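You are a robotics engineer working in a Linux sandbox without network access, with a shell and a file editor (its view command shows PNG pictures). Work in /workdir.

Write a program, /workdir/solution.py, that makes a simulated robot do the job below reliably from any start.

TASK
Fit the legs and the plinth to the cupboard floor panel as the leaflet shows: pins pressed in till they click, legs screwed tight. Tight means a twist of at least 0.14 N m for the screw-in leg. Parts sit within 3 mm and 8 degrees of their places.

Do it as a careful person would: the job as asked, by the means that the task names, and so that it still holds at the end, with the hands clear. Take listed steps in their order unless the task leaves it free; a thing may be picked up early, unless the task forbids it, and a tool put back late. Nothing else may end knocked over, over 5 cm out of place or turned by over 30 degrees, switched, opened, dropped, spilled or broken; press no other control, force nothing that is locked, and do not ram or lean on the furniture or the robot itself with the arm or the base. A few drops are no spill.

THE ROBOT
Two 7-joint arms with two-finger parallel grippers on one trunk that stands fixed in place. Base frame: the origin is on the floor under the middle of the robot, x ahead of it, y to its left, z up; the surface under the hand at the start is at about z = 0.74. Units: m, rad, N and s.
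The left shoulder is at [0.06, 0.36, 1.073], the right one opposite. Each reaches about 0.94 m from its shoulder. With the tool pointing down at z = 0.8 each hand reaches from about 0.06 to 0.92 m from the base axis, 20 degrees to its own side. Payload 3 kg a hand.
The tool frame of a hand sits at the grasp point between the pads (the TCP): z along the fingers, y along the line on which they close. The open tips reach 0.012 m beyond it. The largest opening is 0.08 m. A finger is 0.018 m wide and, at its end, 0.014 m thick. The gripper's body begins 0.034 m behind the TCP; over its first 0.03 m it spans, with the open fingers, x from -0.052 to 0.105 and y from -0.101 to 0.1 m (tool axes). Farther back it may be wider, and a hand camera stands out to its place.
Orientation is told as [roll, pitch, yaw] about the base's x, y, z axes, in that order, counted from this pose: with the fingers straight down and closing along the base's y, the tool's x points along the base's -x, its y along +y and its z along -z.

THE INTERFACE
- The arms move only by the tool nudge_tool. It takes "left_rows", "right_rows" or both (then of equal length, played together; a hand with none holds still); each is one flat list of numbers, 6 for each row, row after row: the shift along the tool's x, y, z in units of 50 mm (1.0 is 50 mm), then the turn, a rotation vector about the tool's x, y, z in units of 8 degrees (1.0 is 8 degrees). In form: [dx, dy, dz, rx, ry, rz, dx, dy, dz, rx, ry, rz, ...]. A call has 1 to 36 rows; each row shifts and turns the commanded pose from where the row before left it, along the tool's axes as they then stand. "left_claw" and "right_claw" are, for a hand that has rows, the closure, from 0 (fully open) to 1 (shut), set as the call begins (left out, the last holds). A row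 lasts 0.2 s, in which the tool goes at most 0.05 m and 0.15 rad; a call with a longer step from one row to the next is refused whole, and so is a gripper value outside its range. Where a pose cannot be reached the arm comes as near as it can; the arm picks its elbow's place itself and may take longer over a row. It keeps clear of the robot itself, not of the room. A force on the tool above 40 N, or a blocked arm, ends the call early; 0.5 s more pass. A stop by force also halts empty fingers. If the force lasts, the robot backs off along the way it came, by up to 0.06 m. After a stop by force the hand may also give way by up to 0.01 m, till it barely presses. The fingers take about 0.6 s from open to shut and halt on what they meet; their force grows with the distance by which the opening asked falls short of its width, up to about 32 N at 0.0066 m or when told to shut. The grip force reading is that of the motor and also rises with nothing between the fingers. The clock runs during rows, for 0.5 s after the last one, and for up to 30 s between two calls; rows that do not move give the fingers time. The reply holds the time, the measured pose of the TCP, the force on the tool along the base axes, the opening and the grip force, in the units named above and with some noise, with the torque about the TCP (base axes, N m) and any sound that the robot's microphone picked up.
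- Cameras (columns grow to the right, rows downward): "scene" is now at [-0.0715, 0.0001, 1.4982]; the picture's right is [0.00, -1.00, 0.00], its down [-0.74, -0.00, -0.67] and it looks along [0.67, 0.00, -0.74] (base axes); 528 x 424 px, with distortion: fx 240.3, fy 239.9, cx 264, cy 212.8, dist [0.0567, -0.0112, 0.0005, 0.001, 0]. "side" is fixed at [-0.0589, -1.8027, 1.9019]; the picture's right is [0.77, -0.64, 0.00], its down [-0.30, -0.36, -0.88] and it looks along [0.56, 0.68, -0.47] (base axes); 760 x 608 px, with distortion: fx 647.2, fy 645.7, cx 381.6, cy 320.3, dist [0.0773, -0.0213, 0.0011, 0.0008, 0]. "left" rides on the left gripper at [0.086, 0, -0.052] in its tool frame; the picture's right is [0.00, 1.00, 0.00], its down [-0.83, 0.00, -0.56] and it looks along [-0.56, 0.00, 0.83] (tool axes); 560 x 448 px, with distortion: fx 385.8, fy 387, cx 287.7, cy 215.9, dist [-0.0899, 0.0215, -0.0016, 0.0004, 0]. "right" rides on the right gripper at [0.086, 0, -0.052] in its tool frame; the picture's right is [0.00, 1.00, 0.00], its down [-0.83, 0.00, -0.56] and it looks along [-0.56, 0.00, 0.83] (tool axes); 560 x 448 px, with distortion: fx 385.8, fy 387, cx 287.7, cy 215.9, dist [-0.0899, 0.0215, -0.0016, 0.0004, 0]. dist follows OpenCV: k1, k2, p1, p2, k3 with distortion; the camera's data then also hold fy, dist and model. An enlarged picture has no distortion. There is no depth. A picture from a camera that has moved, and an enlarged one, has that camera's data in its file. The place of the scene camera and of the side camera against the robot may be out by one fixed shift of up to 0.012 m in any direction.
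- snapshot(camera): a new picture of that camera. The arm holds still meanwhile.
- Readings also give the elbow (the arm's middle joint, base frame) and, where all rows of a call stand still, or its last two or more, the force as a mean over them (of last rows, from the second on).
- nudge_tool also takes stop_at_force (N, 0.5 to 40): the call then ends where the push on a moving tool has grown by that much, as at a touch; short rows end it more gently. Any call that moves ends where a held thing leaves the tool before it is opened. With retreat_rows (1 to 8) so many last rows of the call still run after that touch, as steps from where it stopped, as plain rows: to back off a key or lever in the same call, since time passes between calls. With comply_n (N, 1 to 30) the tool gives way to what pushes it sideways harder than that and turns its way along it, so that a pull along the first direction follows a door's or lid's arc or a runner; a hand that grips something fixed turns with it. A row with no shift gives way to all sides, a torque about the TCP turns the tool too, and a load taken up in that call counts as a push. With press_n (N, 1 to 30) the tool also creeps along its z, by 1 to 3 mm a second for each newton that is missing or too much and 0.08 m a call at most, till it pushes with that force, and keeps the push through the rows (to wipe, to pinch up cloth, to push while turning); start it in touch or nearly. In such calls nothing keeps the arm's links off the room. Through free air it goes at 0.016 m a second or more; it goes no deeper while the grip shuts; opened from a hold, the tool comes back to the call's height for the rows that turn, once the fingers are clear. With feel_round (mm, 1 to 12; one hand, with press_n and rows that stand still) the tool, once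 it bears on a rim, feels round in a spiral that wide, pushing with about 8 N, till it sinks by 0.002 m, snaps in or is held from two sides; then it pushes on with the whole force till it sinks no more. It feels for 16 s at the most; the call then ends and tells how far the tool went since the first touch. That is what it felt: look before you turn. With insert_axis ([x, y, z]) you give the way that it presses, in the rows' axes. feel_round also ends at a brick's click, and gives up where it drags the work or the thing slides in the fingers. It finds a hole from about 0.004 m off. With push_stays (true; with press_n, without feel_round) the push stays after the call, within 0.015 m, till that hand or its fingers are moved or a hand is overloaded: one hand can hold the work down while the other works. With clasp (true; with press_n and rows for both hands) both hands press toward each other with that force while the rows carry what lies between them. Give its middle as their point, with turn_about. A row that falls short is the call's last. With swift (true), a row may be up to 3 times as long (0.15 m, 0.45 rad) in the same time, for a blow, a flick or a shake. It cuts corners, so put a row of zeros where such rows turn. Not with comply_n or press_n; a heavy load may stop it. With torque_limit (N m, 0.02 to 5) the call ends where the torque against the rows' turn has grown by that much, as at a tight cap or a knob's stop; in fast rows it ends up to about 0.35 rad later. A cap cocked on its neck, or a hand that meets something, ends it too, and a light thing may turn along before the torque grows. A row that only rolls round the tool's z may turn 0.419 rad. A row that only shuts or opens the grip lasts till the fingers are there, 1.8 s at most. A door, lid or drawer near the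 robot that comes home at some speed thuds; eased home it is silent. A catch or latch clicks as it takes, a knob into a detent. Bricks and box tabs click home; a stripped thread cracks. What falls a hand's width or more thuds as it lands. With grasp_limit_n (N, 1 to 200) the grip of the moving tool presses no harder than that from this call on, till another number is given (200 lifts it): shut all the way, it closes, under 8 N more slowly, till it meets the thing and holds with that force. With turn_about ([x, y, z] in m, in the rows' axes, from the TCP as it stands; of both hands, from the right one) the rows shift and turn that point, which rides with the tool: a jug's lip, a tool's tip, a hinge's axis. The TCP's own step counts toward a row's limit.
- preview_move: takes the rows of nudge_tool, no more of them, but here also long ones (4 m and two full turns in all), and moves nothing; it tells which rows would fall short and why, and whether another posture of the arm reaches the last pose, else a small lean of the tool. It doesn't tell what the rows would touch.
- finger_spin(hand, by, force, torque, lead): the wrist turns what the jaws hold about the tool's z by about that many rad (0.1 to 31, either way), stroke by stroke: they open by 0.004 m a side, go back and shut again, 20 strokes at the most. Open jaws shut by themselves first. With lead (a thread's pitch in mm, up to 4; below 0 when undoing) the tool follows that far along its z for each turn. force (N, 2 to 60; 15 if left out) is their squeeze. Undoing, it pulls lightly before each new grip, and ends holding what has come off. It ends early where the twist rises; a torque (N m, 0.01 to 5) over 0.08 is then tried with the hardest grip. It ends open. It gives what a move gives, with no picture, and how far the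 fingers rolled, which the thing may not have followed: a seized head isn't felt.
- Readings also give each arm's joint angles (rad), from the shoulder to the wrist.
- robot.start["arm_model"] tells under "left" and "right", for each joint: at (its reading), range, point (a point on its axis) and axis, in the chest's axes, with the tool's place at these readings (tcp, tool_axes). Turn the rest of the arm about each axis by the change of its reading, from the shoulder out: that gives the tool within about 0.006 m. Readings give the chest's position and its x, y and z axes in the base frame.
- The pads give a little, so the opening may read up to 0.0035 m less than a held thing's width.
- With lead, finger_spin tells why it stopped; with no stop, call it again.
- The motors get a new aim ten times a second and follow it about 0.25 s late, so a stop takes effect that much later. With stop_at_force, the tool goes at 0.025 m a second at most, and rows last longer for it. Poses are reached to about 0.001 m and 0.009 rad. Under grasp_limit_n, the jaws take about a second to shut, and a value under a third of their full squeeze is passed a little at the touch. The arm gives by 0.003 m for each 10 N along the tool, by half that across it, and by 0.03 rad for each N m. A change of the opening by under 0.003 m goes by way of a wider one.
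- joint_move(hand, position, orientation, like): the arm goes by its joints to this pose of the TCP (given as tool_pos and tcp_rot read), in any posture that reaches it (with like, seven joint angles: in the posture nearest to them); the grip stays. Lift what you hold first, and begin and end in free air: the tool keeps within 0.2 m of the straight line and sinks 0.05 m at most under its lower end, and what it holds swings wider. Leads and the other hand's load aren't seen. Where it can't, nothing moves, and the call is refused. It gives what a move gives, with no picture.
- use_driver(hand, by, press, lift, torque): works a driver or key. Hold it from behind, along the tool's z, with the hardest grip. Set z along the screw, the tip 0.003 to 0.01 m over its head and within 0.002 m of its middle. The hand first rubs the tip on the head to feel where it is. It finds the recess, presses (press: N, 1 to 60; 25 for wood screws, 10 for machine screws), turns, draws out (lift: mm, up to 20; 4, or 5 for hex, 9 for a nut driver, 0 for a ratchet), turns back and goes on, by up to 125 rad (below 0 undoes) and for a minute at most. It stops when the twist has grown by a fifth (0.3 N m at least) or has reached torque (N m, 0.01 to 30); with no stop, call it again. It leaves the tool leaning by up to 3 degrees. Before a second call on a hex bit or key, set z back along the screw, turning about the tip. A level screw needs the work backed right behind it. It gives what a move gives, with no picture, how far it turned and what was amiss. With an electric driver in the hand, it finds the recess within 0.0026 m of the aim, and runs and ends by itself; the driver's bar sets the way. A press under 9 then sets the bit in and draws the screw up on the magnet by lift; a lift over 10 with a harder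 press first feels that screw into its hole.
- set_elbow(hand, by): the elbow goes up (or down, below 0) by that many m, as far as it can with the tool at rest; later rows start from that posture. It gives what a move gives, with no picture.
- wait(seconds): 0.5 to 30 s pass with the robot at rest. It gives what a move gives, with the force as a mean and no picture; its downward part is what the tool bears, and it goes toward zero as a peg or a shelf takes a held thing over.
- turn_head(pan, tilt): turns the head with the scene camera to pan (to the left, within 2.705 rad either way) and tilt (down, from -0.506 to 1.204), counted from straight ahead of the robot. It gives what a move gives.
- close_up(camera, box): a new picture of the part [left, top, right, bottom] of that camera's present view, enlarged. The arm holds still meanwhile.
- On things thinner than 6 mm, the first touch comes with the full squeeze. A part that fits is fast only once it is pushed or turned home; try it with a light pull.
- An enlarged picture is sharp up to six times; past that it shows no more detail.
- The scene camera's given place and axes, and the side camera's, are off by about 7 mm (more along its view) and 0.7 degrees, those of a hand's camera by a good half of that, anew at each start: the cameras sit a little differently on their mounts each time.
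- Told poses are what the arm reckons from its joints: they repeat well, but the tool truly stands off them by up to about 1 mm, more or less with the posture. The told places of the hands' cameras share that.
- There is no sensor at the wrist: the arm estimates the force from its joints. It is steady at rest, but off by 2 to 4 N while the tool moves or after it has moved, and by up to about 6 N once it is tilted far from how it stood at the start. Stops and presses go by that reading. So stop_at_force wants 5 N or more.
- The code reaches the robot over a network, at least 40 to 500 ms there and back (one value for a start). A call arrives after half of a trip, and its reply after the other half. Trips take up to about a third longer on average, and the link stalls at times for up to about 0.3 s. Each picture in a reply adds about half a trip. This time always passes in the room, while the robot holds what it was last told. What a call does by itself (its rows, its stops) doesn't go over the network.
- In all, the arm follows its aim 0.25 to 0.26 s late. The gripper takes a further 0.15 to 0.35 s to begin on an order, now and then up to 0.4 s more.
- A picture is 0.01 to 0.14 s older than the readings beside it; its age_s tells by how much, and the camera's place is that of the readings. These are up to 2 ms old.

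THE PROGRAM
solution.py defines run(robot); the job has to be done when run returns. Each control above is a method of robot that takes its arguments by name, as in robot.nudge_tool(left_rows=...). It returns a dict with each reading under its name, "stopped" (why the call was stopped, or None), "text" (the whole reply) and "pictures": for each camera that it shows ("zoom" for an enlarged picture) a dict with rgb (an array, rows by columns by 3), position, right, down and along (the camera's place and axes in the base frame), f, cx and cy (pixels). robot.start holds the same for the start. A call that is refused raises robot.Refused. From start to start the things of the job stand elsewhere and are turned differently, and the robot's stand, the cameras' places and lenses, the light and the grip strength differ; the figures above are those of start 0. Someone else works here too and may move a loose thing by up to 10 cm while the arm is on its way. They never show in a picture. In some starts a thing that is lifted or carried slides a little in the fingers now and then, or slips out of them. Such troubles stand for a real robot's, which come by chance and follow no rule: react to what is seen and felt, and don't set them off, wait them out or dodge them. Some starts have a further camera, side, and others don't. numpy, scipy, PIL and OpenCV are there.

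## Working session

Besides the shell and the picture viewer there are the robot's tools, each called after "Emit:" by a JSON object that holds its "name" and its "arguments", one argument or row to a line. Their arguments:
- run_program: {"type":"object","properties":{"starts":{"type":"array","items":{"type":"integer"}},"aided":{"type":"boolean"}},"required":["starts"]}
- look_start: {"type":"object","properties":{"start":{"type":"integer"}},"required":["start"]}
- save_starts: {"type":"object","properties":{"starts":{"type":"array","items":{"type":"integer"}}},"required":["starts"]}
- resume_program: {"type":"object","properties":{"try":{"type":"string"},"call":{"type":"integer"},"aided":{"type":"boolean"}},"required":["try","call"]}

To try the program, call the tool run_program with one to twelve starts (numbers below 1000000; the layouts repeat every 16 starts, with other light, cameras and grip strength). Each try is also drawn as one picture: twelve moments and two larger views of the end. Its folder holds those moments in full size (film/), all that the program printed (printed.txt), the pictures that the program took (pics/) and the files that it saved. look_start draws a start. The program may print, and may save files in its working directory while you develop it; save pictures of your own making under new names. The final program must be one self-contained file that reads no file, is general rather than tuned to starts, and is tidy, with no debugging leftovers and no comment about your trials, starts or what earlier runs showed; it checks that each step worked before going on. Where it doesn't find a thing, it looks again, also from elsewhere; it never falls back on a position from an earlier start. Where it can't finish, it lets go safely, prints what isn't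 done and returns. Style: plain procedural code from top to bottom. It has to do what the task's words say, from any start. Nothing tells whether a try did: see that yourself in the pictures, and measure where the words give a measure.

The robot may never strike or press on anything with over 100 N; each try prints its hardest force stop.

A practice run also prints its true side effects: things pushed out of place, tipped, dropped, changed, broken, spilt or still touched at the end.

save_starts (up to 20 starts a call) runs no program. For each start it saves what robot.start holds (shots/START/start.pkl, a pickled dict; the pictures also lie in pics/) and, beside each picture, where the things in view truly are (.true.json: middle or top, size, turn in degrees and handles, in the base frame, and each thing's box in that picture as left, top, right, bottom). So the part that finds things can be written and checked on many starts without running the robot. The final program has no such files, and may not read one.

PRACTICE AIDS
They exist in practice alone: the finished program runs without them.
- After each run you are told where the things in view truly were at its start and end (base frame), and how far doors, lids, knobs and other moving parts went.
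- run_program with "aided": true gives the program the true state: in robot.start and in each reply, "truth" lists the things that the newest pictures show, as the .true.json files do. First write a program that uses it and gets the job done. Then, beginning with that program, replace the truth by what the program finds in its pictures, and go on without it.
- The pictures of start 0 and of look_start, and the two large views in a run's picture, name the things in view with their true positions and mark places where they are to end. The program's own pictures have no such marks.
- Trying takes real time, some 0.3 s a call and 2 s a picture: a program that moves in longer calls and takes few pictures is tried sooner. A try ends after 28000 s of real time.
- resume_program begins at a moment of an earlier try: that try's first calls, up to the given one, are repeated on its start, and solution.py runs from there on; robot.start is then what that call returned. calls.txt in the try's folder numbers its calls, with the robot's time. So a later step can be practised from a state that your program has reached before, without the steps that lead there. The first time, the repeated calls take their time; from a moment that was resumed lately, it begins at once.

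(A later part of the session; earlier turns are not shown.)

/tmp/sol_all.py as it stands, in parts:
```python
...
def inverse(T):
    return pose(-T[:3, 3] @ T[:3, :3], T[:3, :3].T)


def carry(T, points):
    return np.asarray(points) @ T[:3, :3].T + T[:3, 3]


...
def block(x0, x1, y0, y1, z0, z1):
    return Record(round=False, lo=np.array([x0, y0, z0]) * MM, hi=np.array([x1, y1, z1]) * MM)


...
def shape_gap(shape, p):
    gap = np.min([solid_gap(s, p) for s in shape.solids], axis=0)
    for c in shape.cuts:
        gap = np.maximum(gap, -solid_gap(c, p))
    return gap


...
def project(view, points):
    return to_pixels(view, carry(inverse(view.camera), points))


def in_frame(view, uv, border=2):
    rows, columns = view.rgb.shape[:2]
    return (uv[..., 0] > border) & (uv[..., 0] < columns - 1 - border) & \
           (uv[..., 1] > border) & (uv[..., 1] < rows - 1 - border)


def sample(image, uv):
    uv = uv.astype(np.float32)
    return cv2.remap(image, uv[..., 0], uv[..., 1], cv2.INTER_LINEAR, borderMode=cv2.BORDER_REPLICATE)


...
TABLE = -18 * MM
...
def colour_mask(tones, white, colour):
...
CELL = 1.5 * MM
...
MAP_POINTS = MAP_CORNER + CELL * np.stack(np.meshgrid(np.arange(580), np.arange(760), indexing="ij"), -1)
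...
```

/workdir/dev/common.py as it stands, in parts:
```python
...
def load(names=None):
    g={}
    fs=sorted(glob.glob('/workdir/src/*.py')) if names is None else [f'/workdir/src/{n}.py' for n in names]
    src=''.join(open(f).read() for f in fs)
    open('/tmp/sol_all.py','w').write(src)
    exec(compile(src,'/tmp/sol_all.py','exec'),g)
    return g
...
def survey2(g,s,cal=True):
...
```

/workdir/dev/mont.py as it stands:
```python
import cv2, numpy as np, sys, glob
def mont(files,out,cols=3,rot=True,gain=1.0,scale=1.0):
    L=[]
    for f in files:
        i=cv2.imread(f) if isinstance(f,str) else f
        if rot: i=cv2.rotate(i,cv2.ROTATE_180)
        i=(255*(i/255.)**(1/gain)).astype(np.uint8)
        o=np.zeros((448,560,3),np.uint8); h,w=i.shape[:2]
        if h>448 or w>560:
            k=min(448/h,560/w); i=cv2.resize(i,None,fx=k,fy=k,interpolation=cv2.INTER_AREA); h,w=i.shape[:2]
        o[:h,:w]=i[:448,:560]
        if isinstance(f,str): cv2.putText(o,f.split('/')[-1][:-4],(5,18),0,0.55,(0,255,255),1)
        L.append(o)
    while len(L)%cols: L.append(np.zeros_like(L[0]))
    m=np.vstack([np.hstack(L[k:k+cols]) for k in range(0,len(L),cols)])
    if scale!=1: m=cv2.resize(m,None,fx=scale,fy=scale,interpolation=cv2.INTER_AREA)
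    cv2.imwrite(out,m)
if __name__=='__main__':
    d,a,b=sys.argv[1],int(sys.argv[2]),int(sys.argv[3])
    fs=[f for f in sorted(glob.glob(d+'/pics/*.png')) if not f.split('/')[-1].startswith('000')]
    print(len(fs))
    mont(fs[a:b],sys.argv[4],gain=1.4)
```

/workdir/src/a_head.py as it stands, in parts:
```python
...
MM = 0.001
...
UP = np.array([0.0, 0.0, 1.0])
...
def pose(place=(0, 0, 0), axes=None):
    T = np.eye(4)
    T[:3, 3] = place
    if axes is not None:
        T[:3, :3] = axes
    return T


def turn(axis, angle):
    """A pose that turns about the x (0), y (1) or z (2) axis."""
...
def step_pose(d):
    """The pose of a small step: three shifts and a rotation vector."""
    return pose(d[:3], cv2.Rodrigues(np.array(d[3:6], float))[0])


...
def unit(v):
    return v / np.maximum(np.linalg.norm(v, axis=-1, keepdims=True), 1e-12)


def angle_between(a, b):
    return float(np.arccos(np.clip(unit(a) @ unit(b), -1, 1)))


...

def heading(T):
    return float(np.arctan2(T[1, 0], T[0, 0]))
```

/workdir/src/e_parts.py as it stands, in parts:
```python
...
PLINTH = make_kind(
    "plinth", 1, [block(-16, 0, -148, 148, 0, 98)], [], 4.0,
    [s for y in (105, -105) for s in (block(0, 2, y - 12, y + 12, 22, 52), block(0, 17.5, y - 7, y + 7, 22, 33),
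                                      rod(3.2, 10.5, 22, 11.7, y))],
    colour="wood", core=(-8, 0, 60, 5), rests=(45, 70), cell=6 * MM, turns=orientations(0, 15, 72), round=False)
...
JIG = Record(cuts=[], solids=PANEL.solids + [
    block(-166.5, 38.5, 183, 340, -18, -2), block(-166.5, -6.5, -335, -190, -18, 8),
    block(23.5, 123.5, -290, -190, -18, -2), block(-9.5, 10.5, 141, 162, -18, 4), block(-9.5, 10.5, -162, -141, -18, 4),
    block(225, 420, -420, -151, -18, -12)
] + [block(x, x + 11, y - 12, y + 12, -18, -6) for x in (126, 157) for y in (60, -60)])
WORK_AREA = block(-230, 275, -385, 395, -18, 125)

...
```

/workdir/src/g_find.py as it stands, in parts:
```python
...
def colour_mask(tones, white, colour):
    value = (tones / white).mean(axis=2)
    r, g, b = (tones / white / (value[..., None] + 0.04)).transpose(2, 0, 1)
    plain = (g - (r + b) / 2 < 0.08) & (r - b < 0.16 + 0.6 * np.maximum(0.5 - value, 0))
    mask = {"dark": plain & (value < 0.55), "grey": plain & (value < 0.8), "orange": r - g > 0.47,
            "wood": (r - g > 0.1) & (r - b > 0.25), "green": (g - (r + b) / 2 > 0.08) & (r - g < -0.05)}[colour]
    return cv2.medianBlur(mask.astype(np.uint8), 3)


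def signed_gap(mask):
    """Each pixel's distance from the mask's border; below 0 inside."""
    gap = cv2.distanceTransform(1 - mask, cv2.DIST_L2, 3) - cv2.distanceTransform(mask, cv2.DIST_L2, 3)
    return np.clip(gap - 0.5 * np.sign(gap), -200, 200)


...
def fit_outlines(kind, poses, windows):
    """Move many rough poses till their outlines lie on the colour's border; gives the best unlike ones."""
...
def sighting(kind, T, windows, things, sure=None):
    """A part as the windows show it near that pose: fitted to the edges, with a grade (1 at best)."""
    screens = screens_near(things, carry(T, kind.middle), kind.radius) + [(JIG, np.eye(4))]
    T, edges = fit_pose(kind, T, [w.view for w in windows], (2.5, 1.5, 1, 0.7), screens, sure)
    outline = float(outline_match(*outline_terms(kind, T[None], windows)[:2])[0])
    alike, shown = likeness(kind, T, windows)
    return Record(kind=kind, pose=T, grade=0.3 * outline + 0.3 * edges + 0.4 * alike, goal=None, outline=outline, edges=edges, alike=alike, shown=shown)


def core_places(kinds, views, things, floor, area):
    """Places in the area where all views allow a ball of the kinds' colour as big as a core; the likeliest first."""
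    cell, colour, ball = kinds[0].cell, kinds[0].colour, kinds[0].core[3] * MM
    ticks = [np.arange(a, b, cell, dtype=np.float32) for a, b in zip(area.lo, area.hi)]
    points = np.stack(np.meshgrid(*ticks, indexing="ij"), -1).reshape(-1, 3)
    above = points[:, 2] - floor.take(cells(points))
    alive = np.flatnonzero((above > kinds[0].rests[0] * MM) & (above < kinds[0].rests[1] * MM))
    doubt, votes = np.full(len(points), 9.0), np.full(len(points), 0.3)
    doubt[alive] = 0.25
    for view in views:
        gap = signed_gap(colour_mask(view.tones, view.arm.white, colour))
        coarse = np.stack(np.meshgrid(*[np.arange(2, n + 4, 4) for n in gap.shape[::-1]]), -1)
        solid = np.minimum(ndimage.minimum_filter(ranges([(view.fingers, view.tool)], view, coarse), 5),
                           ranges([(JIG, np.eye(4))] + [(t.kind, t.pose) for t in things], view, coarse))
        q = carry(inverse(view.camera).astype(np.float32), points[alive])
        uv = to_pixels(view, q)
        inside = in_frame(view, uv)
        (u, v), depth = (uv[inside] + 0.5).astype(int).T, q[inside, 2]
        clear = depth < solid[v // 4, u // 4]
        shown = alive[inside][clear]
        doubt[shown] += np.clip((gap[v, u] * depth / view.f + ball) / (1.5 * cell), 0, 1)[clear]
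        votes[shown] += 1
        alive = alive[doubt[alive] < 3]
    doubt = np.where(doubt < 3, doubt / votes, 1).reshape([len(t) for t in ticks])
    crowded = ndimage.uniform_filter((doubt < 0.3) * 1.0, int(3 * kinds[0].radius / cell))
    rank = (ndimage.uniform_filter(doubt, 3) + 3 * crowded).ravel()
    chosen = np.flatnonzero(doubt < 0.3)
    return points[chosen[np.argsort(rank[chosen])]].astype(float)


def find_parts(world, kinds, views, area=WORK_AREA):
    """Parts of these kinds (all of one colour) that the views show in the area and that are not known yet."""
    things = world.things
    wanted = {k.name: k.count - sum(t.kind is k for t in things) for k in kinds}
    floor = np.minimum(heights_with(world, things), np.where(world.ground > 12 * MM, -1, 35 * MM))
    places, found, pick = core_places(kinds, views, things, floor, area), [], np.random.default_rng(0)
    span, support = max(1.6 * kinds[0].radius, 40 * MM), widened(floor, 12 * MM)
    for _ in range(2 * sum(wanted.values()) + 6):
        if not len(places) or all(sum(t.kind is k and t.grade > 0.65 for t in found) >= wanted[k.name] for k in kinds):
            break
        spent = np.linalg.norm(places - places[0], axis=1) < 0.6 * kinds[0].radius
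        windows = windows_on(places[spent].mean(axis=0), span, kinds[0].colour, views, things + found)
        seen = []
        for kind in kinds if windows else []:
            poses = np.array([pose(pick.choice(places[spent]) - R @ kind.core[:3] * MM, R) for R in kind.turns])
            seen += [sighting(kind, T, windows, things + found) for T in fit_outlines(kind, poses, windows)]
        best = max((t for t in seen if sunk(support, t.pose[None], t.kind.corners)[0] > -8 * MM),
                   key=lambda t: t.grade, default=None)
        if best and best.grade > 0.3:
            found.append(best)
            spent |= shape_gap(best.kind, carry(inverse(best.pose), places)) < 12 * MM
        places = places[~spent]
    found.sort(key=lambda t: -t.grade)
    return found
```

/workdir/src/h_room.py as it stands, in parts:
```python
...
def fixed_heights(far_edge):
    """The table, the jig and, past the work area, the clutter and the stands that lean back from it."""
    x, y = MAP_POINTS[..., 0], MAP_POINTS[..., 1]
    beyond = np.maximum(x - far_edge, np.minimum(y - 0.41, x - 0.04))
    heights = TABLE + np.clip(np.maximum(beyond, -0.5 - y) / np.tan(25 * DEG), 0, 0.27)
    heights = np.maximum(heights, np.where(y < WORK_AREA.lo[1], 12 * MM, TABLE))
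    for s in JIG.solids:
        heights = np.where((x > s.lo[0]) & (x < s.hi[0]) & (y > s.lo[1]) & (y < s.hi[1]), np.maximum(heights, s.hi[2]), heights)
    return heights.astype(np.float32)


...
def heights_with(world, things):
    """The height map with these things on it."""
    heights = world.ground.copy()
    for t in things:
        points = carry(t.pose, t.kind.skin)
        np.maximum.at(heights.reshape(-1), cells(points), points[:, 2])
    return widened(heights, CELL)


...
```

View /workdir/start0/pics/000_scene.png

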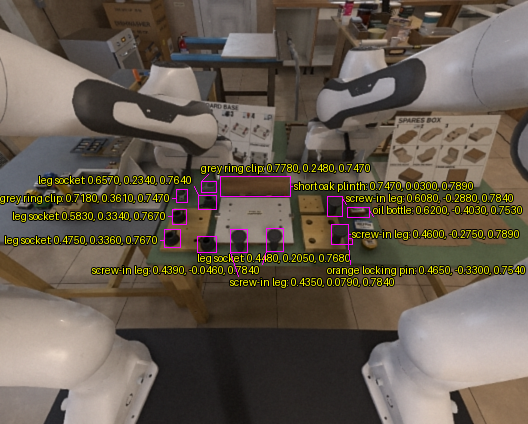

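View /workdir/v/det22.png

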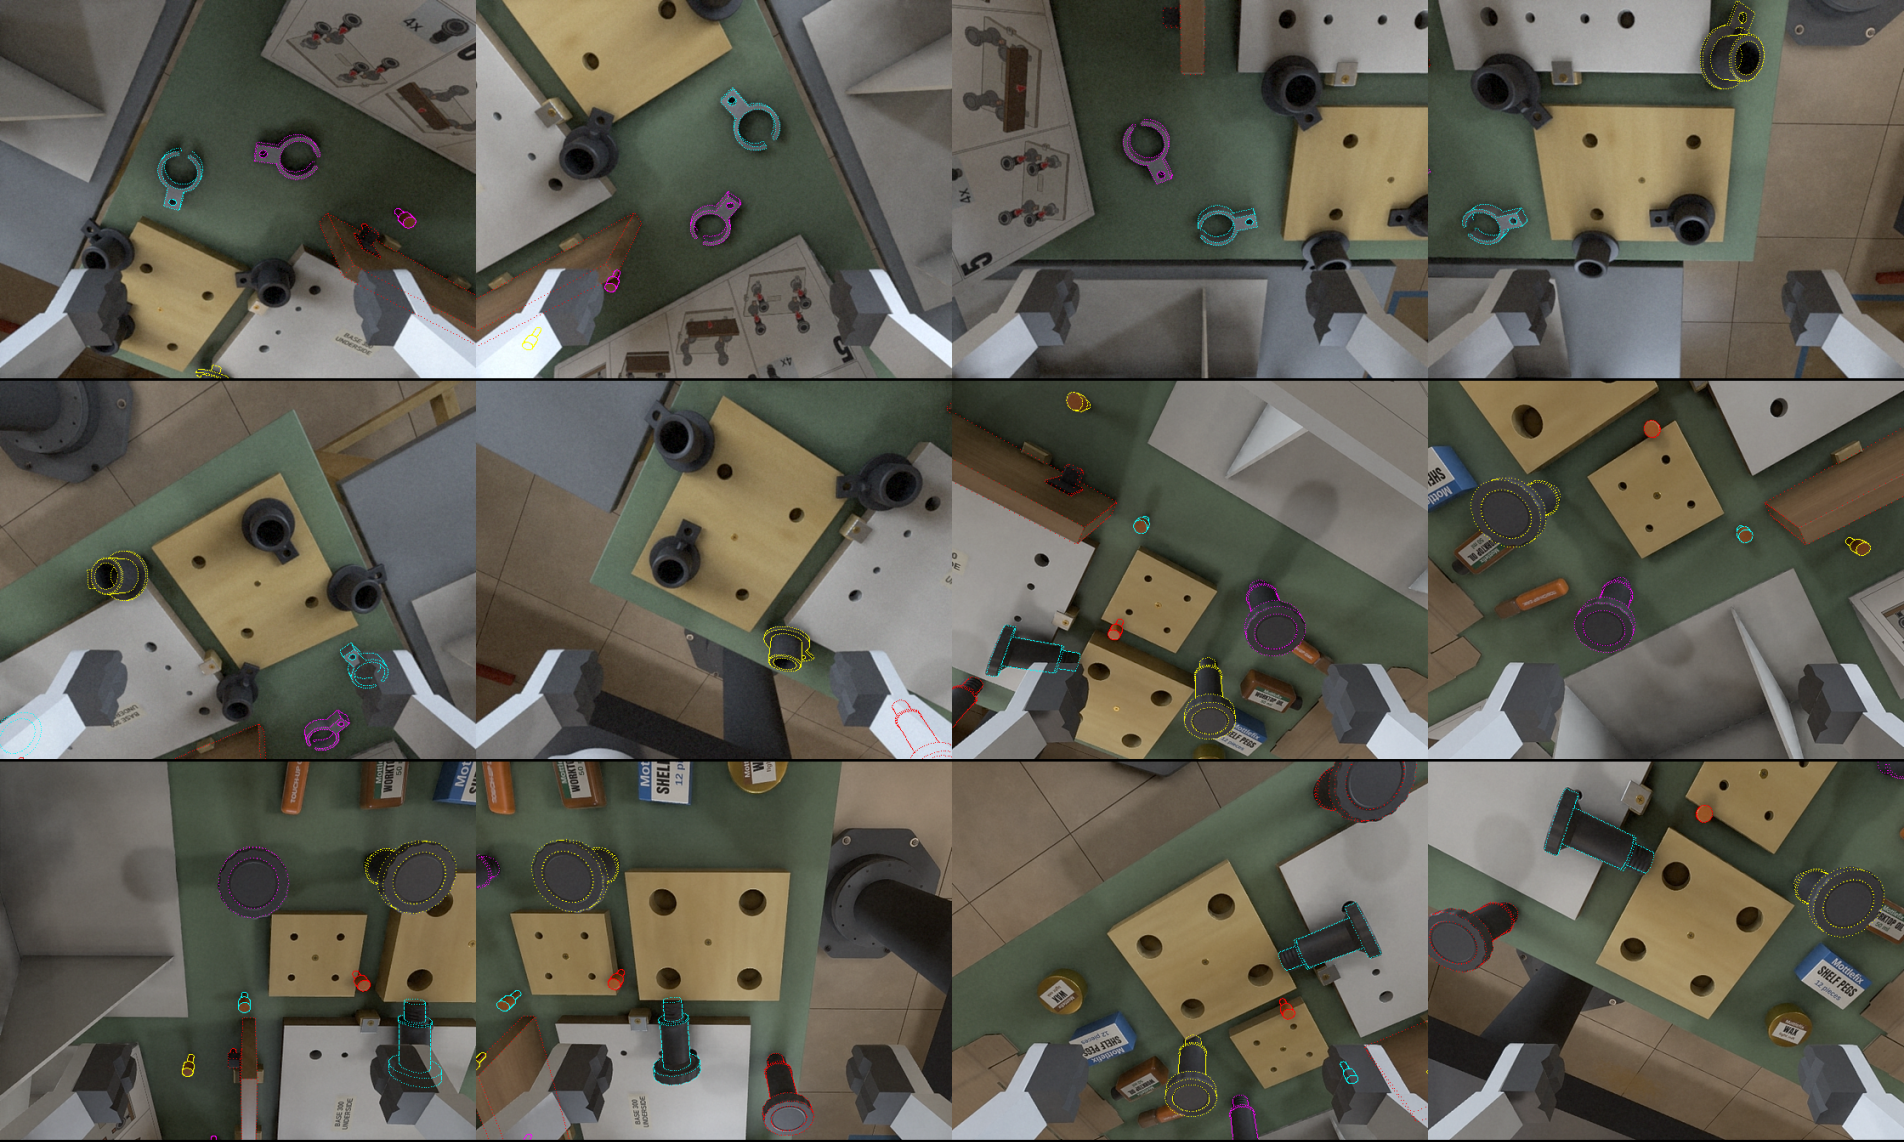

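```bash
cd /workdir/dev; export OMP_NUM_THREADS=1 OPENBLAS_NUM_THREADS=1
cat > /tmp/c1.py <<'E'
import sys;sys.path.insert(0,'/workdir/dev')
from common import *
g=load();globals().update(g)
# value distribution of bore, socket body, table (lit and shadow)
for s in range(16,32):
    arms,views=survey2(g,s)
    th,edge=pickle.load(open(f'/workdir/dev/w/things{s}.pkl','rb'))
    v=[v for v in views if v.arm.hand=='left' and v.tag=='nearside-30'][0]
    val=(v.tones/v.arm.white).mean(axis=2)
    gm=colour_mask(v.tones,v.arm.white,'green')>0
    dm=colour_mask(v.tones,v.arm.white,'dark')>0
    print(s,np.round(v.arm.white),'green',np.round(np.percentile(val[gm],[0.1,1,5,50,95]),2),'dark',np.round(np.percentile(val[dm],[0.1,1,5,50,95]),2))
E
python /tmp/c1.py
```

```text
16 [147. 139. 128.] green [0.05 0.15 0.25 0.48 0.63] dark [0.   0.02 0.1  0.31 0.48]
17 [153. 145. 137.] green [0.09 0.18 0.28 0.5  0.63] dark [0.01 0.02 0.1  0.31 0.51]
18 [142. 135. 132.] green [0.13 0.19 0.27 0.47 0.58] dark [0.   0.01 0.1  0.29 0.47]
19 [149. 133. 117.] green [0.07 0.17 0.26 0.46 0.58] dark [0.01 0.01 0.08 0.28 0.53]
20 [151. 135. 119.] green [0.12 0.18 0.24 0.46 0.59] dark [0.01 0.02 0.12 0.3  0.53]
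21 [148. 134. 120.] green [0.06 0.15 0.26 0.41 0.58] dark [0.01 0.01 0.06 0.27 0.48]
22 [134. 132. 130.] green [0.03 0.13 0.19 0.45 0.59] dark [0.   0.01 0.09 0.3  0.51]
23 [132. 132. 131.] green [0.05 0.17 0.24 0.44 0.57] dark [0.   0.01 0.09 0.24 0.52]
24 [133. 131. 130.] green [0.06 0.13 0.22 0.43 0.54] dark [0.01 0.02 0.09 0.3  0.54]
25 [158. 153. 143.] green [0.18 0.25 0.31 0.49 0.61] dark [0.01 0.03 0.13 0.3  0.54]
26 [140. 132. 120.] green [0.11 0.19 0.26 0.54 0.68] dark [0.01 0.02 0.14 0.36 0.5 ]
27 [112. 104.  99.] green [0.09 0.16 0.24 0.53 0.65] dark [0.   0.02 0.09 0.29 0.49]
28 [143. 140. 134.] green [0.14 0.21 0.27 0.49 0.62] dark [0.01 0.02 0.07 0.31 0.52]
29 [131. 114.  94.] green [0.04 0.2  0.31 0.55 0.7 ] dark [0.01 0.02 0.1  0.34 0.51]
30 [171. 160. 153.] green [0.11 0.16 0.22 0.41 0.5 ] dark [0.01 0.03 0.11 0.31 0.53]
31 [154. 149. 143.] green [0.13 0.2  0.27 0.51 0.64] dark [0.01 0.02 0.1  0.31 0.47]
```

```bash
cd /workdir/dev; export OMP_NUM_THREADS=1 OPENBLAS_NUM_THREADS=1
python - <<'E'
p='/workdir/src/g_find.py';s=open(p).read()
s=s.replace("""    plain = (g - (r + b) / 2 < 0.08) & (r - b < 0.16 + 0.6 * np.maximum(0.5 - value, 0))
""","""    plain = (g - (r + b) / 2 < 0.08) & (r - b < 0.16 + 0.6 * np.maximum(0.5 - value, 0)) | (value < 0.09)
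""")
s=s.replace("""        gap = signed_gap(colour_mask(view.tones, view.arm.white, colour))
        coarse""","""        mask = colour_mask(view.tones, view.arm.white, colour)
        gap = signed_gap(cv2.morphologyEx(mask, cv2.MORPH_CLOSE, np.ones((5, 5))))
        coarse""")
open(p,'w').write(s)
E
(python t_det.py 16 17 18 19 20 21 22 23 > /tmp/o1 2>&1 &) ; python t_det.py 24 25 26 27 28 29 30 31 > /tmp/o2 2>&1; sleep 15; cat /tmp/o1 /tmp/o2
```

```text
16 plinth 1s 1/1 min0.78 next0.00  | leg 7s 4/4 min0.67 next0.00  | socket 7s 4/4 min0.77 next0.00  | clip 7s 2/2 min0.50 next0.48 !(-117,-90,-25 t34/0 y-76 o0.46 e0.30 a0.67 s0.36 d429) | pin 6s 4/4 min0.62 next0.00 
17 plinth 1s 1/1 min0.75 next0.00  | leg 8s 4/4 min0.68 next0.00  | socket 8s 4/4 min0.77 next0.00  | clip 7s 2/2 min0.79 next0.47  | pin 6s 4/4 min0.66 next0.00 
18 plinth 2s 1/1 min0.72 next0.41 !(154,4,-14 t1/0 y0 o0.73 e0.37 a0.98 s0.34 d6) | leg 9s 4/4 min0.64 next0.00  | socket 9s 4/4 min0.77 next0.45  | clip 6s 2/2 min0.44 next0.32 !(-157,98,-13 t24/0 y-161 o0.30 e0.22 a0.71 s0.03 d352) | pin 6s 3/4 min0.65 next0.00 
19 plinth 1s 1/1 min0.74 next0.00  | leg 11s 4/4 min0.63 next0.40  | socket 11s 4/4 min0.77 next0.00  | clip 5s 2/2 min0.88 next0.39  | pin 6s 4/4 min0.61 next0.00 
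20 plinth 1s 1/1 min0.74 next0.00  | leg 7s 4/4 min0.67 next0.00  | socket 7s 4/4 min0.71 next0.00  | clip 6s 2/2 min0.32 next0.31 !(-59,146,-14 t56/0 y90 o0.50 e0.22 a0.27 s0.36 d281) | pin 6s 4/4 min0.63 next0.00 
21 plinth 2s 1/1 min0.78 next0.37  | leg 7s 4/4 min0.67 next0.00  | socket 7s 4/4 min0.80 next0.00  | clip 6s 2/2 min0.82 next0.45  | pin 6s 4/4 min0.64 next0.00 
22 plinth 1s 1/1 min0.79 next0.00  | leg 7s 4/4 min0.55 next0.00  | socket 7s 4/4 min0.63 next0.00 !(-125,303,-5 t12/0 y4 o0.64 e0.44 a0.93 s0.68 d3) | clip 6s 2/2 min0.79 next0.38  | pin 6s 4/4 min0.68 next0.00 
23 plinth 1s 1/1 min0.75 next0.00  | leg 8s 4/4 min0.62 next0.36  | socket 8s 4/4 min0.63 next0.00  | clip 5s 2/2 min0.86 next0.37  | pin 5s 4/4 min0.58 next0.00 
24 plinth 1s 1/1 min0.69 next0.00 !(140,0,-22 t1/0 y-179 o0.69 e0.29 a0.98 s0.88 d17) | leg 7s 4/4 min0.69 next0.00  | socket 7s 4/4 min0.76 next0.00  | clip 6s 2/2 min0.77 next0.51  | pin 6s 4/4 min0.62 next0.00 
25 plinth 1s 1/1 min0.74 next0.00  | leg 8s 4/4 min0.55 next0.00  | socket 8s 4/4 min0.75 next0.00  | clip 5s 2/2 min0.80 next0.00  | pin 6s 4/4 min0.55 next0.00 
26 plinth 1s 1/1 min0.76 next0.00 !(138,0,-17 t0/0 y-179 o0.67 e0.54 a0.99 s0.86 d18) | leg 8s 4/4 min0.67 next0.00  | socket 8s 4/4 min0.78 next0.00  | clip 5s 2/2 min0.85 next0.40  | pin 6s 4/4 min0.55 next0.00 
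27 plinth 1s 1/1 min0.77 next0.00  | leg 8s 4/4 min0.73 next0.00  | socket 8s 4/4 min0.74 next0.00  | clip 6s 2/2 min0.75 next0.39  | pin 6s 4/4 min0.67 next0.00 
28 plinth 1s 1/1 min0.77 next0.00  | leg 13s 4/4 min0.62 next0.36  | socket 13s 4/4 min0.74 next0.43  | clip 5s 2/2 min0.83 next0.00  | pin 6s 4/4 min0.67 next0.00 
29 plinth 1s 1/1 min0.73 next0.00 !(138,0,-18 t0/0 y-179 o0.71 e0.44 a0.96 s0.79 d17) | leg 7s 4/4 min0.64 next0.00  | socket 7s 4/4 min0.75 next0.00  | clip 7s 2/2 min0.75 next0.54  | pin 6s 4/4 min0.61 next0.00 
30 plinth 1s 1/1 min0.77 next0.00  | leg 7s 4/4 min0.69 next0.00  | socket 7s 4/4 min0.74 next0.00  | clip 5s 2/2 min0.82 next0.33  | pin 6s 4/4 min0.67 next0.00 !(209,-80,-1 t1/0 y-4 o0.69 e0.34 a0.96 s1.00 d166)
31 plinth 1s 1/1 min0.75 next0.00  | leg 7s 4/4 min0.67 next0.00  | socket 7s 4/4 min0.78 next0.00  | clip 5s 2/2 min0.76 next0.48  | pin 6s 4/4 min0.62 next0.00 
```

```bash
cd /workdir/dev; export OMP_NUM_THREADS=1 OPENBLAS_NUM_THREADS=1
cat > /tmp/c2.py <<'E'
import sys;sys.path.insert(0,'/workdir/dev')
from common import *
g=load();globals().update(g)
TR=pickle.load(open('truths.pkl','rb'))
ims=[]
for s,name,col in ((16,'clip','grey'),(18,'clip','grey'),(20,'clip','grey'),(18,'pin','orange')):
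    arms,views=survey2(g,s)
    th,edge=pickle.load(open(f'/workdir/dev/w/things{s}.pkl','rb'))
    for x in TR[s%16]:
        if name not in x['name']: continue
        c=carry(inverse(arms['left'].bench),x['centre'])
        d=min(np.linalg.norm(T[:3,3]-c) for n,T,gr in th if n==name)
        print(s,name,np.round(c*1000),round(d*1000))
        if d>0.02:
            n=0
            for v in views:
                uv=project(v,c)
                if in_frame(v,uv,10) and n<6:
                    n+=1
                    m=colour_mask(v.tones,v.arm.white,col)*255
                    for im in (v.rgb[...,::-1].copy(),np.dstack([m]*3)):
                        ims.append(cv2.resize(cv2.getRectSubPix(im,(140,140),(float(uv[0]),float(uv[1]))),(150,150)))
            ims+=[np.zeros((150,150,3),np.uint8)]*(12-2*n)
mont(ims,'/workdir/v/a.png',cols=12,rot=False,gain=1.4)
E
python /tmp/c2.py
```

```text
16 clip [126. 332. -12.] 139
16 clip [186. 219. -13.] 13
18 clip [176. 337. -12.] 94
18 clip [175. 240. -12.] 13
20 clip [200. 231. -12.] 12
20 clip [212. 351. -12.] 117
18 pin [ 178. -306.   -5.] 3
18 pin [-196. -407.   -5.] 254
18 pin [111.   1.  -5.] 3
18 pin [-179. -154.   -5.] 4
```

View /workdir/v/a.png

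```text
read_image /workdir/v/a.png failed: ret.returncode=1, ret.stderr=b'convert: the picture is 6720x1792 pixels; each side may be at most 4096\n'
```

```bash
cd /workdir/dev; cat mont.py; python -c "
import cv2
im=cv2.imread('/workdir/v/a.png');cv2.imwrite('/workdir/v/a.png',cv2.resize(im,None,fx=0.27,fy=0.27,interpolation=cv2.INTER_AREA))"
```

```text
import cv2, numpy as np, sys, glob
def mont(files,out,cols=3,rot=True,gain=1.0,scale=1.0):
    L=[]
    for f in files:
        i=cv2.imread(f) if isinstance(f,str) else f
        if rot: i=cv2.rotate(i,cv2.ROTATE_180)
        i=(255*(i/255.)**(1/gain)).astype(np.uint8)
        o=np.zeros((448,560,3),np.uint8); h,w=i.shape[:2]
        if h>448 or w>560:
            k=min(448/h,560/w); i=cv2.resize(i,None,fx=k,fy=k,interpolation=cv2.INTER_AREA); h,w=i.shape[:2]
        o[:h,:w]=i[:448,:560]
        if isinstance(f,str): cv2.putText(o,f.split('/')[-1][:-4],(5,18),0,0.55,(0,255,255),1)
        L.append(o)
    while len(L)%cols: L.append(np.zeros_like(L[0]))
    m=np.vstack([np.hstack(L[k:k+cols]) for k in range(0,len(L),cols)])
    if scale!=1: m=cv2.resize(m,None,fx=scale,fy=scale,interpolation=cv2.INTER_AREA)
    cv2.imwrite(out,m)
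if __name__=='__main__':
    d,a,b=sys.argv[1],int(sys.argv[2]),int(sys.argv[3])
    fs=[f for f in sorted(glob.glob(d+'/pics/*.png')) if not f.split('/')[-1].startswith('000')]
    print(len(fs))
    mont(fs[a:b],sys.argv[4],gain=1.4)
```

View /workdir/v/a.png

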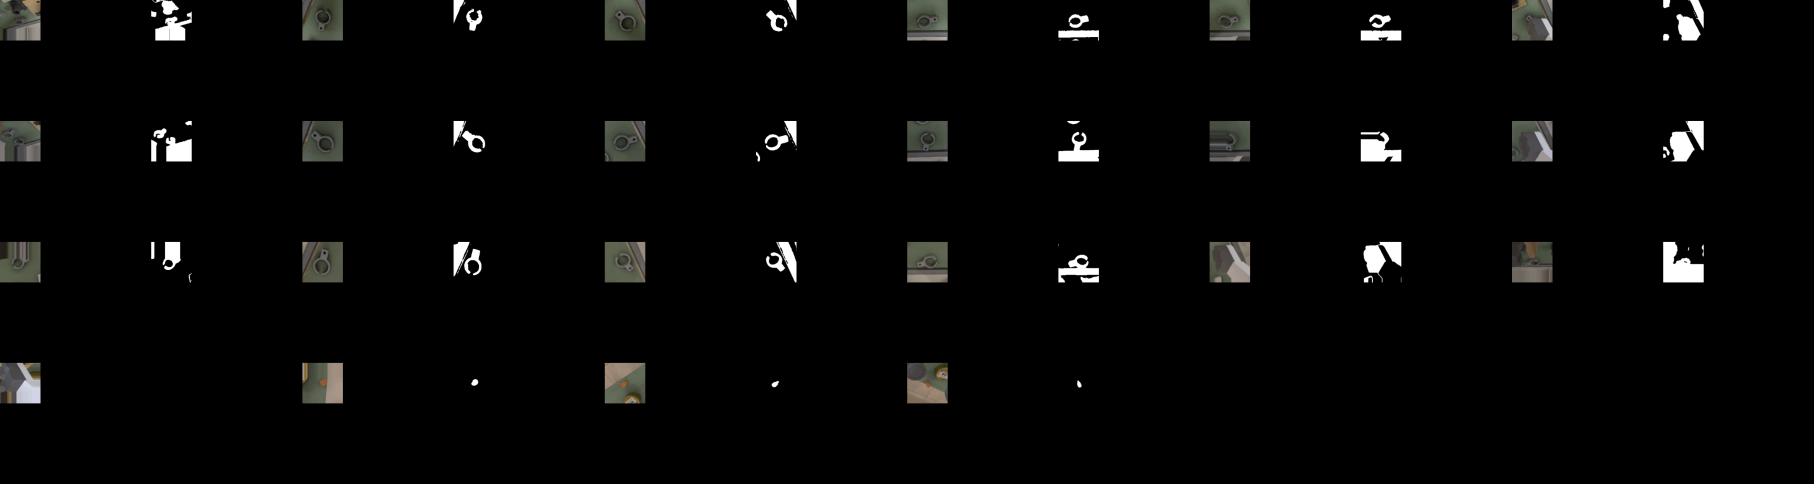

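```bash
cd /workdir/dev; export OMP_NUM_THREADS=1 OPENBLAS_NUM_THREADS=1
cat > mont.py <<'E'
import cv2, numpy as np, sys, glob
def mont(files,out,cols=3,rot=True,gain=1.0,scale=1.0,cell=(448,560)):
    L=[];H,W=cell
    for f in files:
        i=cv2.imread(f) if isinstance(f,str) else f
        if rot: i=cv2.rotate(i,cv2.ROTATE_180)
        i=(255*(i/255.)**(1/gain)).astype(np.uint8)
        o=np.zeros((H,W,3),np.uint8); h,w=i.shape[:2]
        if h>H or w>W:
            k=min(H/h,W/w); i=cv2.resize(i,None,fx=k,fy=k,interpolation=cv2.INTER_AREA); h,w=i.shape[:2]
        o[:h,:w]=i[:H,:W]
        if isinstance(f,str): cv2.putText(o,f.split('/')[-1][:-4],(5,18),0,0.55,(0,255,255),1)
        L.append(o)
    if not L: return
    while len(L)%cols: L.append(np.zeros_like(L[0]))
    m=np.vstack([np.hstack(L[k:k+cols]) for k in range(0,len(L),cols)])
    scale=min(scale,1900/m.shape[1],1900/m.shape[0])
    if scale!=1: m=cv2.resize(m,None,fx=scale,fy=scale,interpolation=cv2.INTER_AREA)
    cv2.imwrite(out,m)
if __name__=='__main__':
    d,a,b=sys.argv[1],int(sys.argv[2]),int(sys.argv[3])
    fs=[f for f in sorted(glob.glob(d+'/pics/*.png')) if not f.split('/')[-1].startswith('000')]
    print(len(fs))
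    mont(fs[a:b],sys.argv[4],gain=1.4,cols=4,rot=False,scale=0.75)
E
cat > /tmp/c3.py <<'E'
import sys;sys.path.insert(0,'/workdir/dev')
from common import *
g=load();globals().update(g)
ims=[]
for s in range(16,32):
    arms,views=survey2(g,s)
    plane=np.dstack([MAP_POINTS,np.full(MAP_POINTS.shape[:2],TABLE)])
    acc=np.zeros(plane.shape,np.float32);n=np.zeros(plane.shape[:2]);green=0
    S=[]
    for v in views:
        uv=project(v,plane);ok=in_frame(v,uv)&(uv[...,1]<300)
        S.append(np.where(ok[...,None],sample(v.tones,uv),np.nan))
    im=np.nan_to_num(np.nanmedian(np.array(S),axis=0))[::-1,::-1,::-1].astype(np.uint8).copy()
    for y in np.arange(-0.5,0.51,0.1): cv2.line(im,(int(759-(y+0.57)/CELL),0),(int(759-(y+0.57)/CELL),579),(0,255,255) if abs(y)<.01 else (200,200,200),1)
    for x in np.arange(-0.3,0.51,0.1): cv2.line(im,(0,int(579-(x+0.33)/CELL)),(759,int(579-(x+0.33)/CELL)),(0,255,255) if abs(x)<.01 else (200,200,200),1)
    ims.append(im)
mont(ims,'/workdir/v/a.png',cols=4,rot=False,gain=1.4,cell=(580,760))
E
python /tmp/c3.py 2>&1 | grep -v -i warn
```

```text
  im=np.nan_to_num(np.nanmedian(np.array(S),axis=0))[::-1,::-1,::-1].astype(np.uint8).copy()
```

View /workdir/v/a.png

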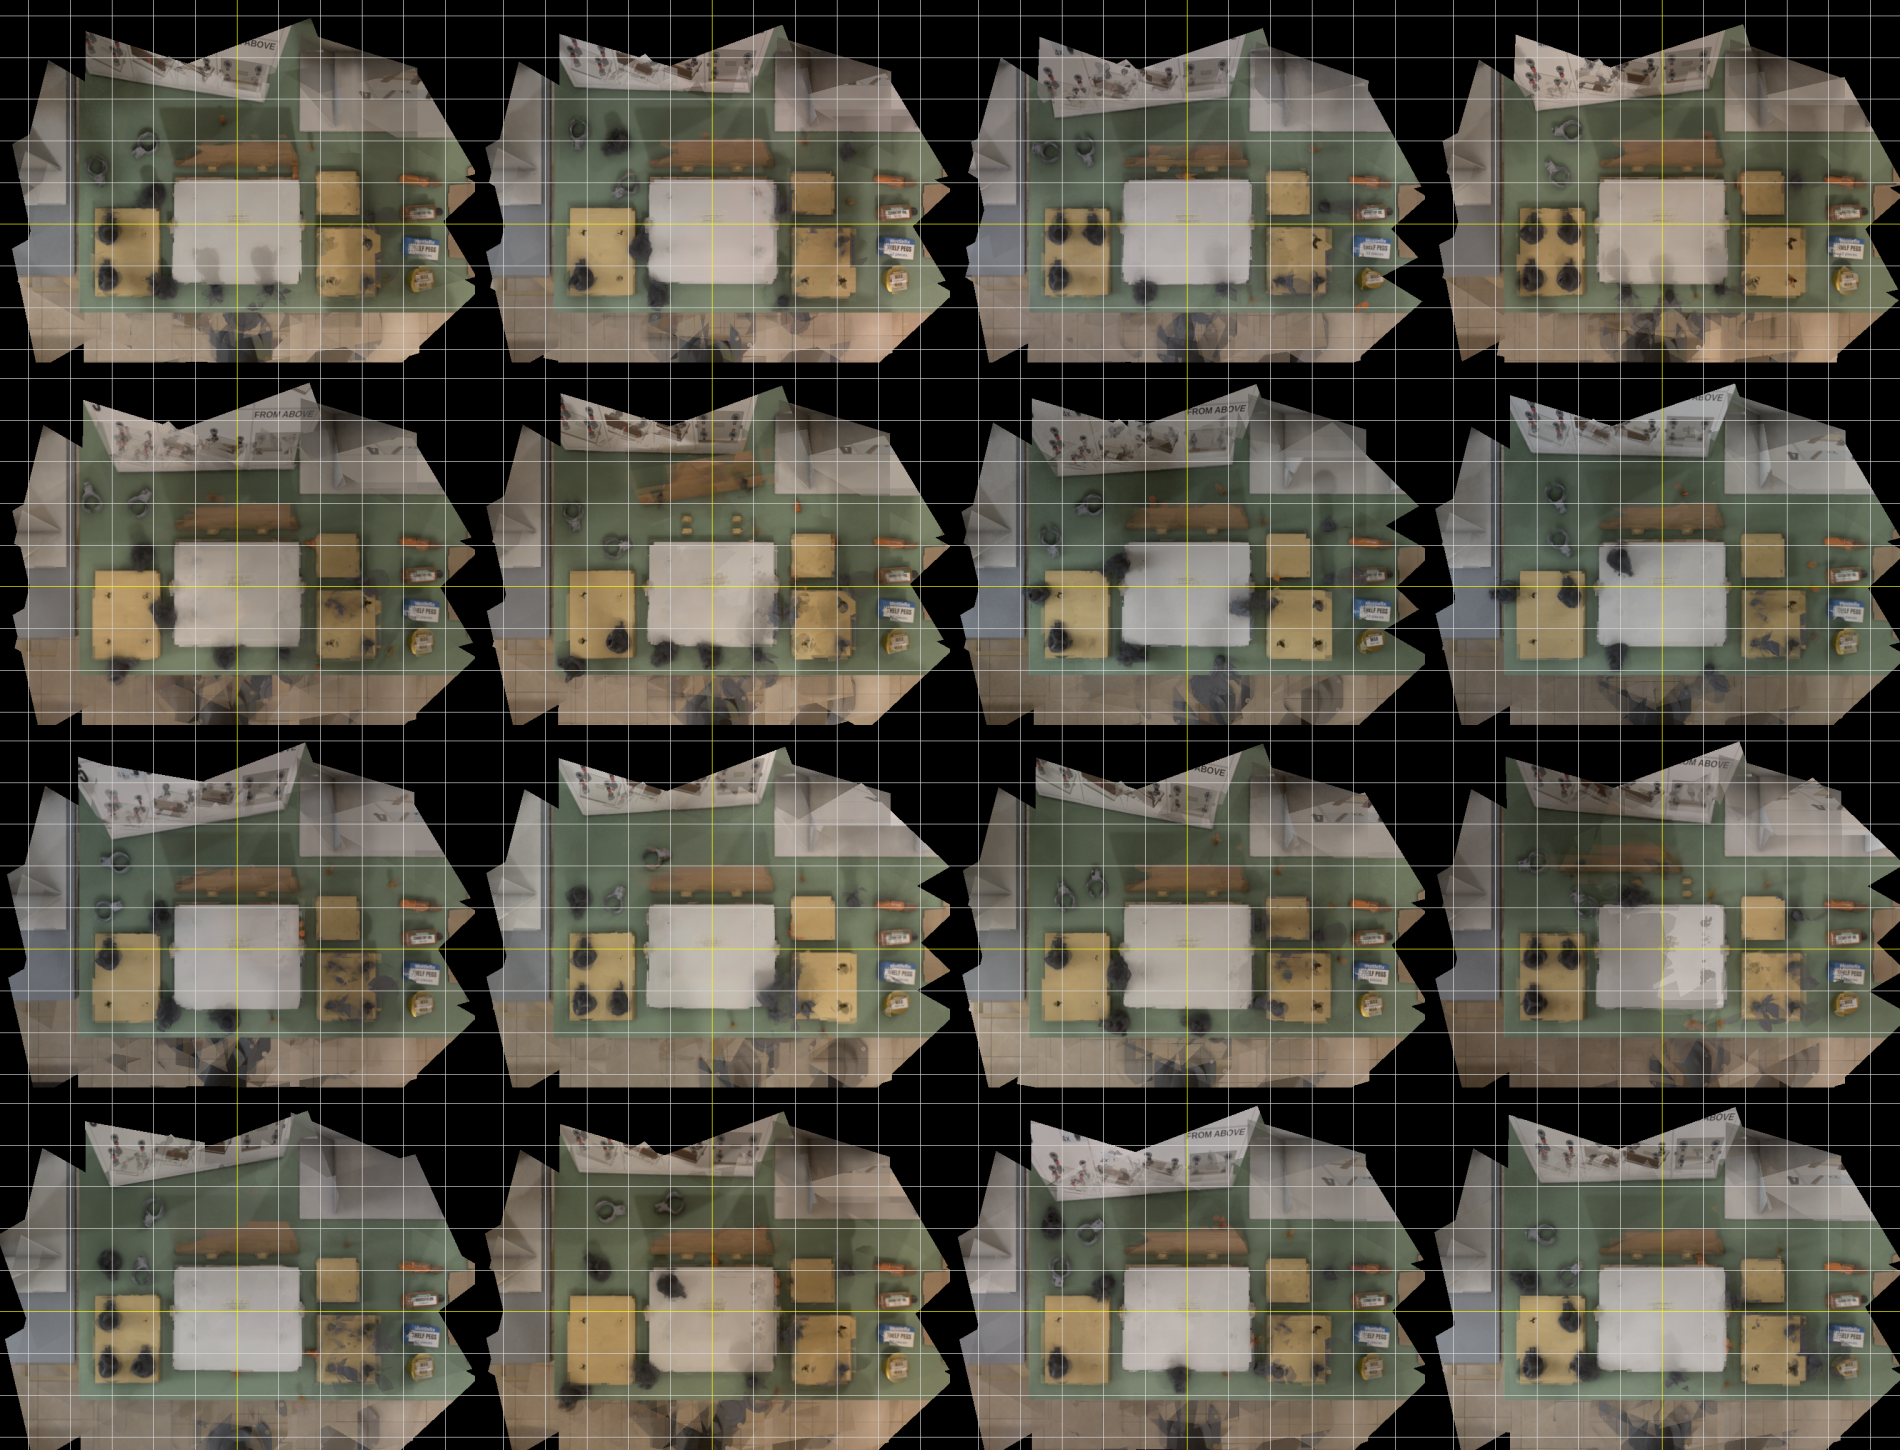

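```bash
cd /workdir/dev; export OMP_NUM_THREADS=1 OPENBLAS_NUM_THREADS=1
python - <<'E'
p='/workdir/src/e_parts.py';s=open(p).read()
s=s.replace("WORK_AREA = block(-230, 275, -385, 395, -18, 125)","WORK_AREA = block(-212, 290, -440, 372, -18, 125)\nCLUTTER = block(-168, 125, -570, -388, -18, 12)")
open(p,'w').write(s)
p='/workdir/src/h_room.py';s=open(p).read()
s=s.replace("""    heights = np.maximum(heights, np.where(y < WORK_AREA.lo[1], 12 * MM, TABLE))
    for s in JIG.solids:""","""    for s in JIG.solids + [CLUTTER]:""")
open(p,'w').write(s)
p='/workdir/src/g_find.py';s=open(p).read()
s=s.replace("""            seen += [sighting(kind, T, windows, things + found) for T in fit_outlines(kind, poses, windows)]
""","""            poses = fit_outlines(kind, poses, windows)
            if kind is PLINTH:
                poses = [upright(T) @ side for T in poses for side in (np.eye(4), pose([-16 * MM, 0, 0]) @ turn(2, np.pi))]
            seen += [sighting(kind, T, windows, things + found) for T in poses]
""")
s=s.replace("""    span, support = max""","""    for t in things:
        places = places[shape_gap(t.kind.body, carry(inverse(t.pose), places)) > 2 * MM]
    span, support = max""")
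s=s.replace("""np.where(world.ground > 12 * MM, -1, 35 * MM)""","""np.where(world.ground > 10 * MM, -1, 35 * MM)""")
s=s.replace("""    return Record(kind=kind, pose=T, grade=0.3 * outline + 0.3 * edges + 0.4 * alike,""","""    return Record(kind=kind, pose=T, grade=0.3 * outline + 0.3 * edges + 0.4 * alike * min(shown / 0.2, 1),""")
open(p,'w').write(s)
p='/workdir/src/a_head.py';s=open(p).read()
s=s.replace('''def heading(T):
    return float(np.arctan2(T[1, 0], T[0, 0]))
''','''def heading(T):
    return float(np.arctan2(T[1, 0], T[0, 0]))


def swung(T, axis, to):
    """The pose turned by the shortest way so that a direction (in its own axes) points as asked."""
    now = T[:3, :3] @ axis
    return pose(T[:3, 3], step_pose(np.r_[0, 0, 0, unit(np.cross(now, to)) * angle_between(now, to)])[:3, :3] @ T[:3, :3])


def upright(T):
    return swung(T, UP, UP)
''')
open(p,'w').write(s)
E
(python t_det.py 16 17 18 19 20 21 22 23 > /tmp/o1 2>&1 &) ; python t_det.py 24 25 26 27 28 29 30 31 > /tmp/o2 2>&1; sleep 15; cat /tmp/o1 /tmp/o2
```

```text
16 plinth 2s 1/1 min0.78 next0.00  | leg 7s 4/4 min0.67 next0.00  | socket 7s 4/4 min0.70 next0.00 !(-125,303,-4 t12/0 y4 o0.67 e0.43 a0.93 s0.68 d2) | clip 7s 2/2 min0.75 next0.46  | pin 6s 4/4 min0.62 next0.00 
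17 plinth 2s 1/1 min0.76 next0.00  | leg 7s 4/4 min0.71 next0.00  | socket 7s 4/4 min0.77 next0.00  | clip 6s 2/2 min0.79 next0.44  | pin 6s 4/4 min0.66 next0.00 
18 plinth 2s 1/1 min0.73 next0.00  | leg 8s 4/4 min0.64 next0.00  | socket 8s 4/4 min0.78 next0.52  | clip 6s 2/2 min0.41 next0.31 !(297,18,-25 t54/0 y-76 o0.45 e0.36 a0.40 s0.84 d244) | pin 6s 4/4 min0.42 next0.00 !(-197,-408,2 t150/0 y147 o0.29 e0.27 a0.63 s0.76 d10)
19 plinth 1s 1/1 min0.72 next0.00 !(139,0,-18 t0/0 y179 o0.66 e0.44 a0.98 s0.85 d16) | leg 8s 4/4 min0.63 next0.32  | socket 8s 4/4 min0.77 next0.00  | clip 5s 2/2 min0.88 next0.43  | pin 6s 4/4 min0.60 next0.00 !(-122,-304,6 t55/0 y-36 o0.59 e0.43 a0.85 s0.72 d9)
20 plinth 2s 1/1 min0.73 next0.00 !(138,0,-17 t0/0 y179 o0.65 e0.48 a0.99 s0.82 d17) | leg 6s 4/4 min0.66 next0.00  | socket 6s 4/4 min0.71 next0.00  | clip 6s 2/2 min0.36 next0.00 !(148,112,9 t81/0 y0 o0.56 e0.20 a0.44 s0.15 d140) | pin 6s 4/4 min0.63 next0.00 
21 plinth 2s 1/1 min0.73 next0.00  | leg 8s 4/4 min0.64 next0.00  | socket 8s 4/4 min0.79 next0.00  | clip 6s 2/2 min0.82 next0.00  | pin 6s 4/4 min0.64 next0.00 
22 plinth 2s 1/1 min0.77 next0.00  | leg 8s 4/4 min0.55 next0.00  | socket 8s 4/4 min0.64 next0.00  | clip 6s 2/2 min0.78 next0.51  | pin 6s 4/4 min0.68 next0.00 
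23 plinth 2s 1/1 min0.72 next0.00 !(139,0,-18 t0/0 y179 o0.70 e0.41 a0.97 s0.86 d17) | leg 7s 4/4 min0.61 next0.00  | socket 7s 4/4 min0.65 next0.00  | clip 5s 2/2 min0.87 next0.00  | pin 6s 4/4 min0.60 next0.00 
24 plinth 3s 1/1 min0.73 next0.00  | leg 7s 4/4 min0.63 next0.00  | socket 7s 4/4 min0.77 next0.00  | clip 6s 2/2 min0.78 next0.34  | pin 6s 4/4 min0.63 next0.00 
25 plinth 2s 1/1 min0.75 next0.00  | leg 7s 4/4 min0.57 next0.00  | socket 7s 4/4 min0.69 next0.00 !(-126,304,-4 t13/0 y5 o0.67 e0.41 a0.91 s0.78 d5) | clip 5s 2/2 min0.79 next0.00  | pin 6s 4/4 min0.56 next0.00 
26 plinth 1s 1/1 min0.76 next0.00 !(138,0,-17 t0/0 y-179 o0.66 e0.54 a0.99 s0.85 d18) | leg 7s 4/4 min0.67 next0.00  | socket 7s 4/4 min0.78 next0.00  | clip 5s 2/2 min0.85 next0.00  | pin 5s 4/4 min0.55 next0.00 
27 plinth 5s 1/1 min0.59 next0.00 !(176,93,-11 t1/0 y174 o0.65 e0.22 a0.81 s0.67 d14) | leg 8s 4/4 min0.72 next0.00  | socket 8s 4/4 min0.74 next0.00  | clip 6s 2/2 min0.76 next0.34  | pin 6s 4/4 min0.67 next0.00 
28 plinth 2s 1/1 min0.79 next0.00  | leg 10s 4/4 min0.60 next0.00  | socket 10s 4/4 min0.74 next0.00  | clip 5s 2/2 min0.83 next0.00  | pin 6s 4/4 min0.67 next0.00 
29 plinth 2s 1/1 min0.72 next0.00 !(154,8,-18 t0/0 y0 o0.69 e0.46 a0.94 s0.67 d10) | leg 7s 4/4 min0.63 next0.00  | socket 7s 4/4 min0.71 next0.00  | clip 6s 2/2 min0.74 next0.44  | pin 7s 4/4 min0.57 next0.00 !(132,-3,-11 t90/91 y-80 o0.60 e0.37 a0.69 s0.60 d16)
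30 plinth 1s 1/1 min0.77 next0.00  | leg 7s 4/4 min0.66 next0.00  | socket 7s 4/4 min0.74 next0.00  | clip 5s 2/2 min0.82 next0.37  | pin 6s 4/4 min0.67 next0.00 !(209,-80,-1 t1/0 y-4 o0.68 e0.34 a0.95 s1.00 d166)
31 plinth 2s 1/1 min0.70 next0.00 !(139,0,-19 t0/0 y179 o0.72 e0.36 a0.95 s0.87 d17) | leg 7s 4/4 min0.69 next0.00  | socket 7s 4/4 min0.78 next0.00  | clip 6s 2/2 min0.76 next0.00  | pin 6s 4/4 min0.61 next0.59 !(133,-89,-11 t89/91 y96 o0.61 e0.48 a0.70 s0.52 d16) (125,-90,-10 t91/91 y-101 o0.45 e0.44 a0.82 s0.22 d4)
```

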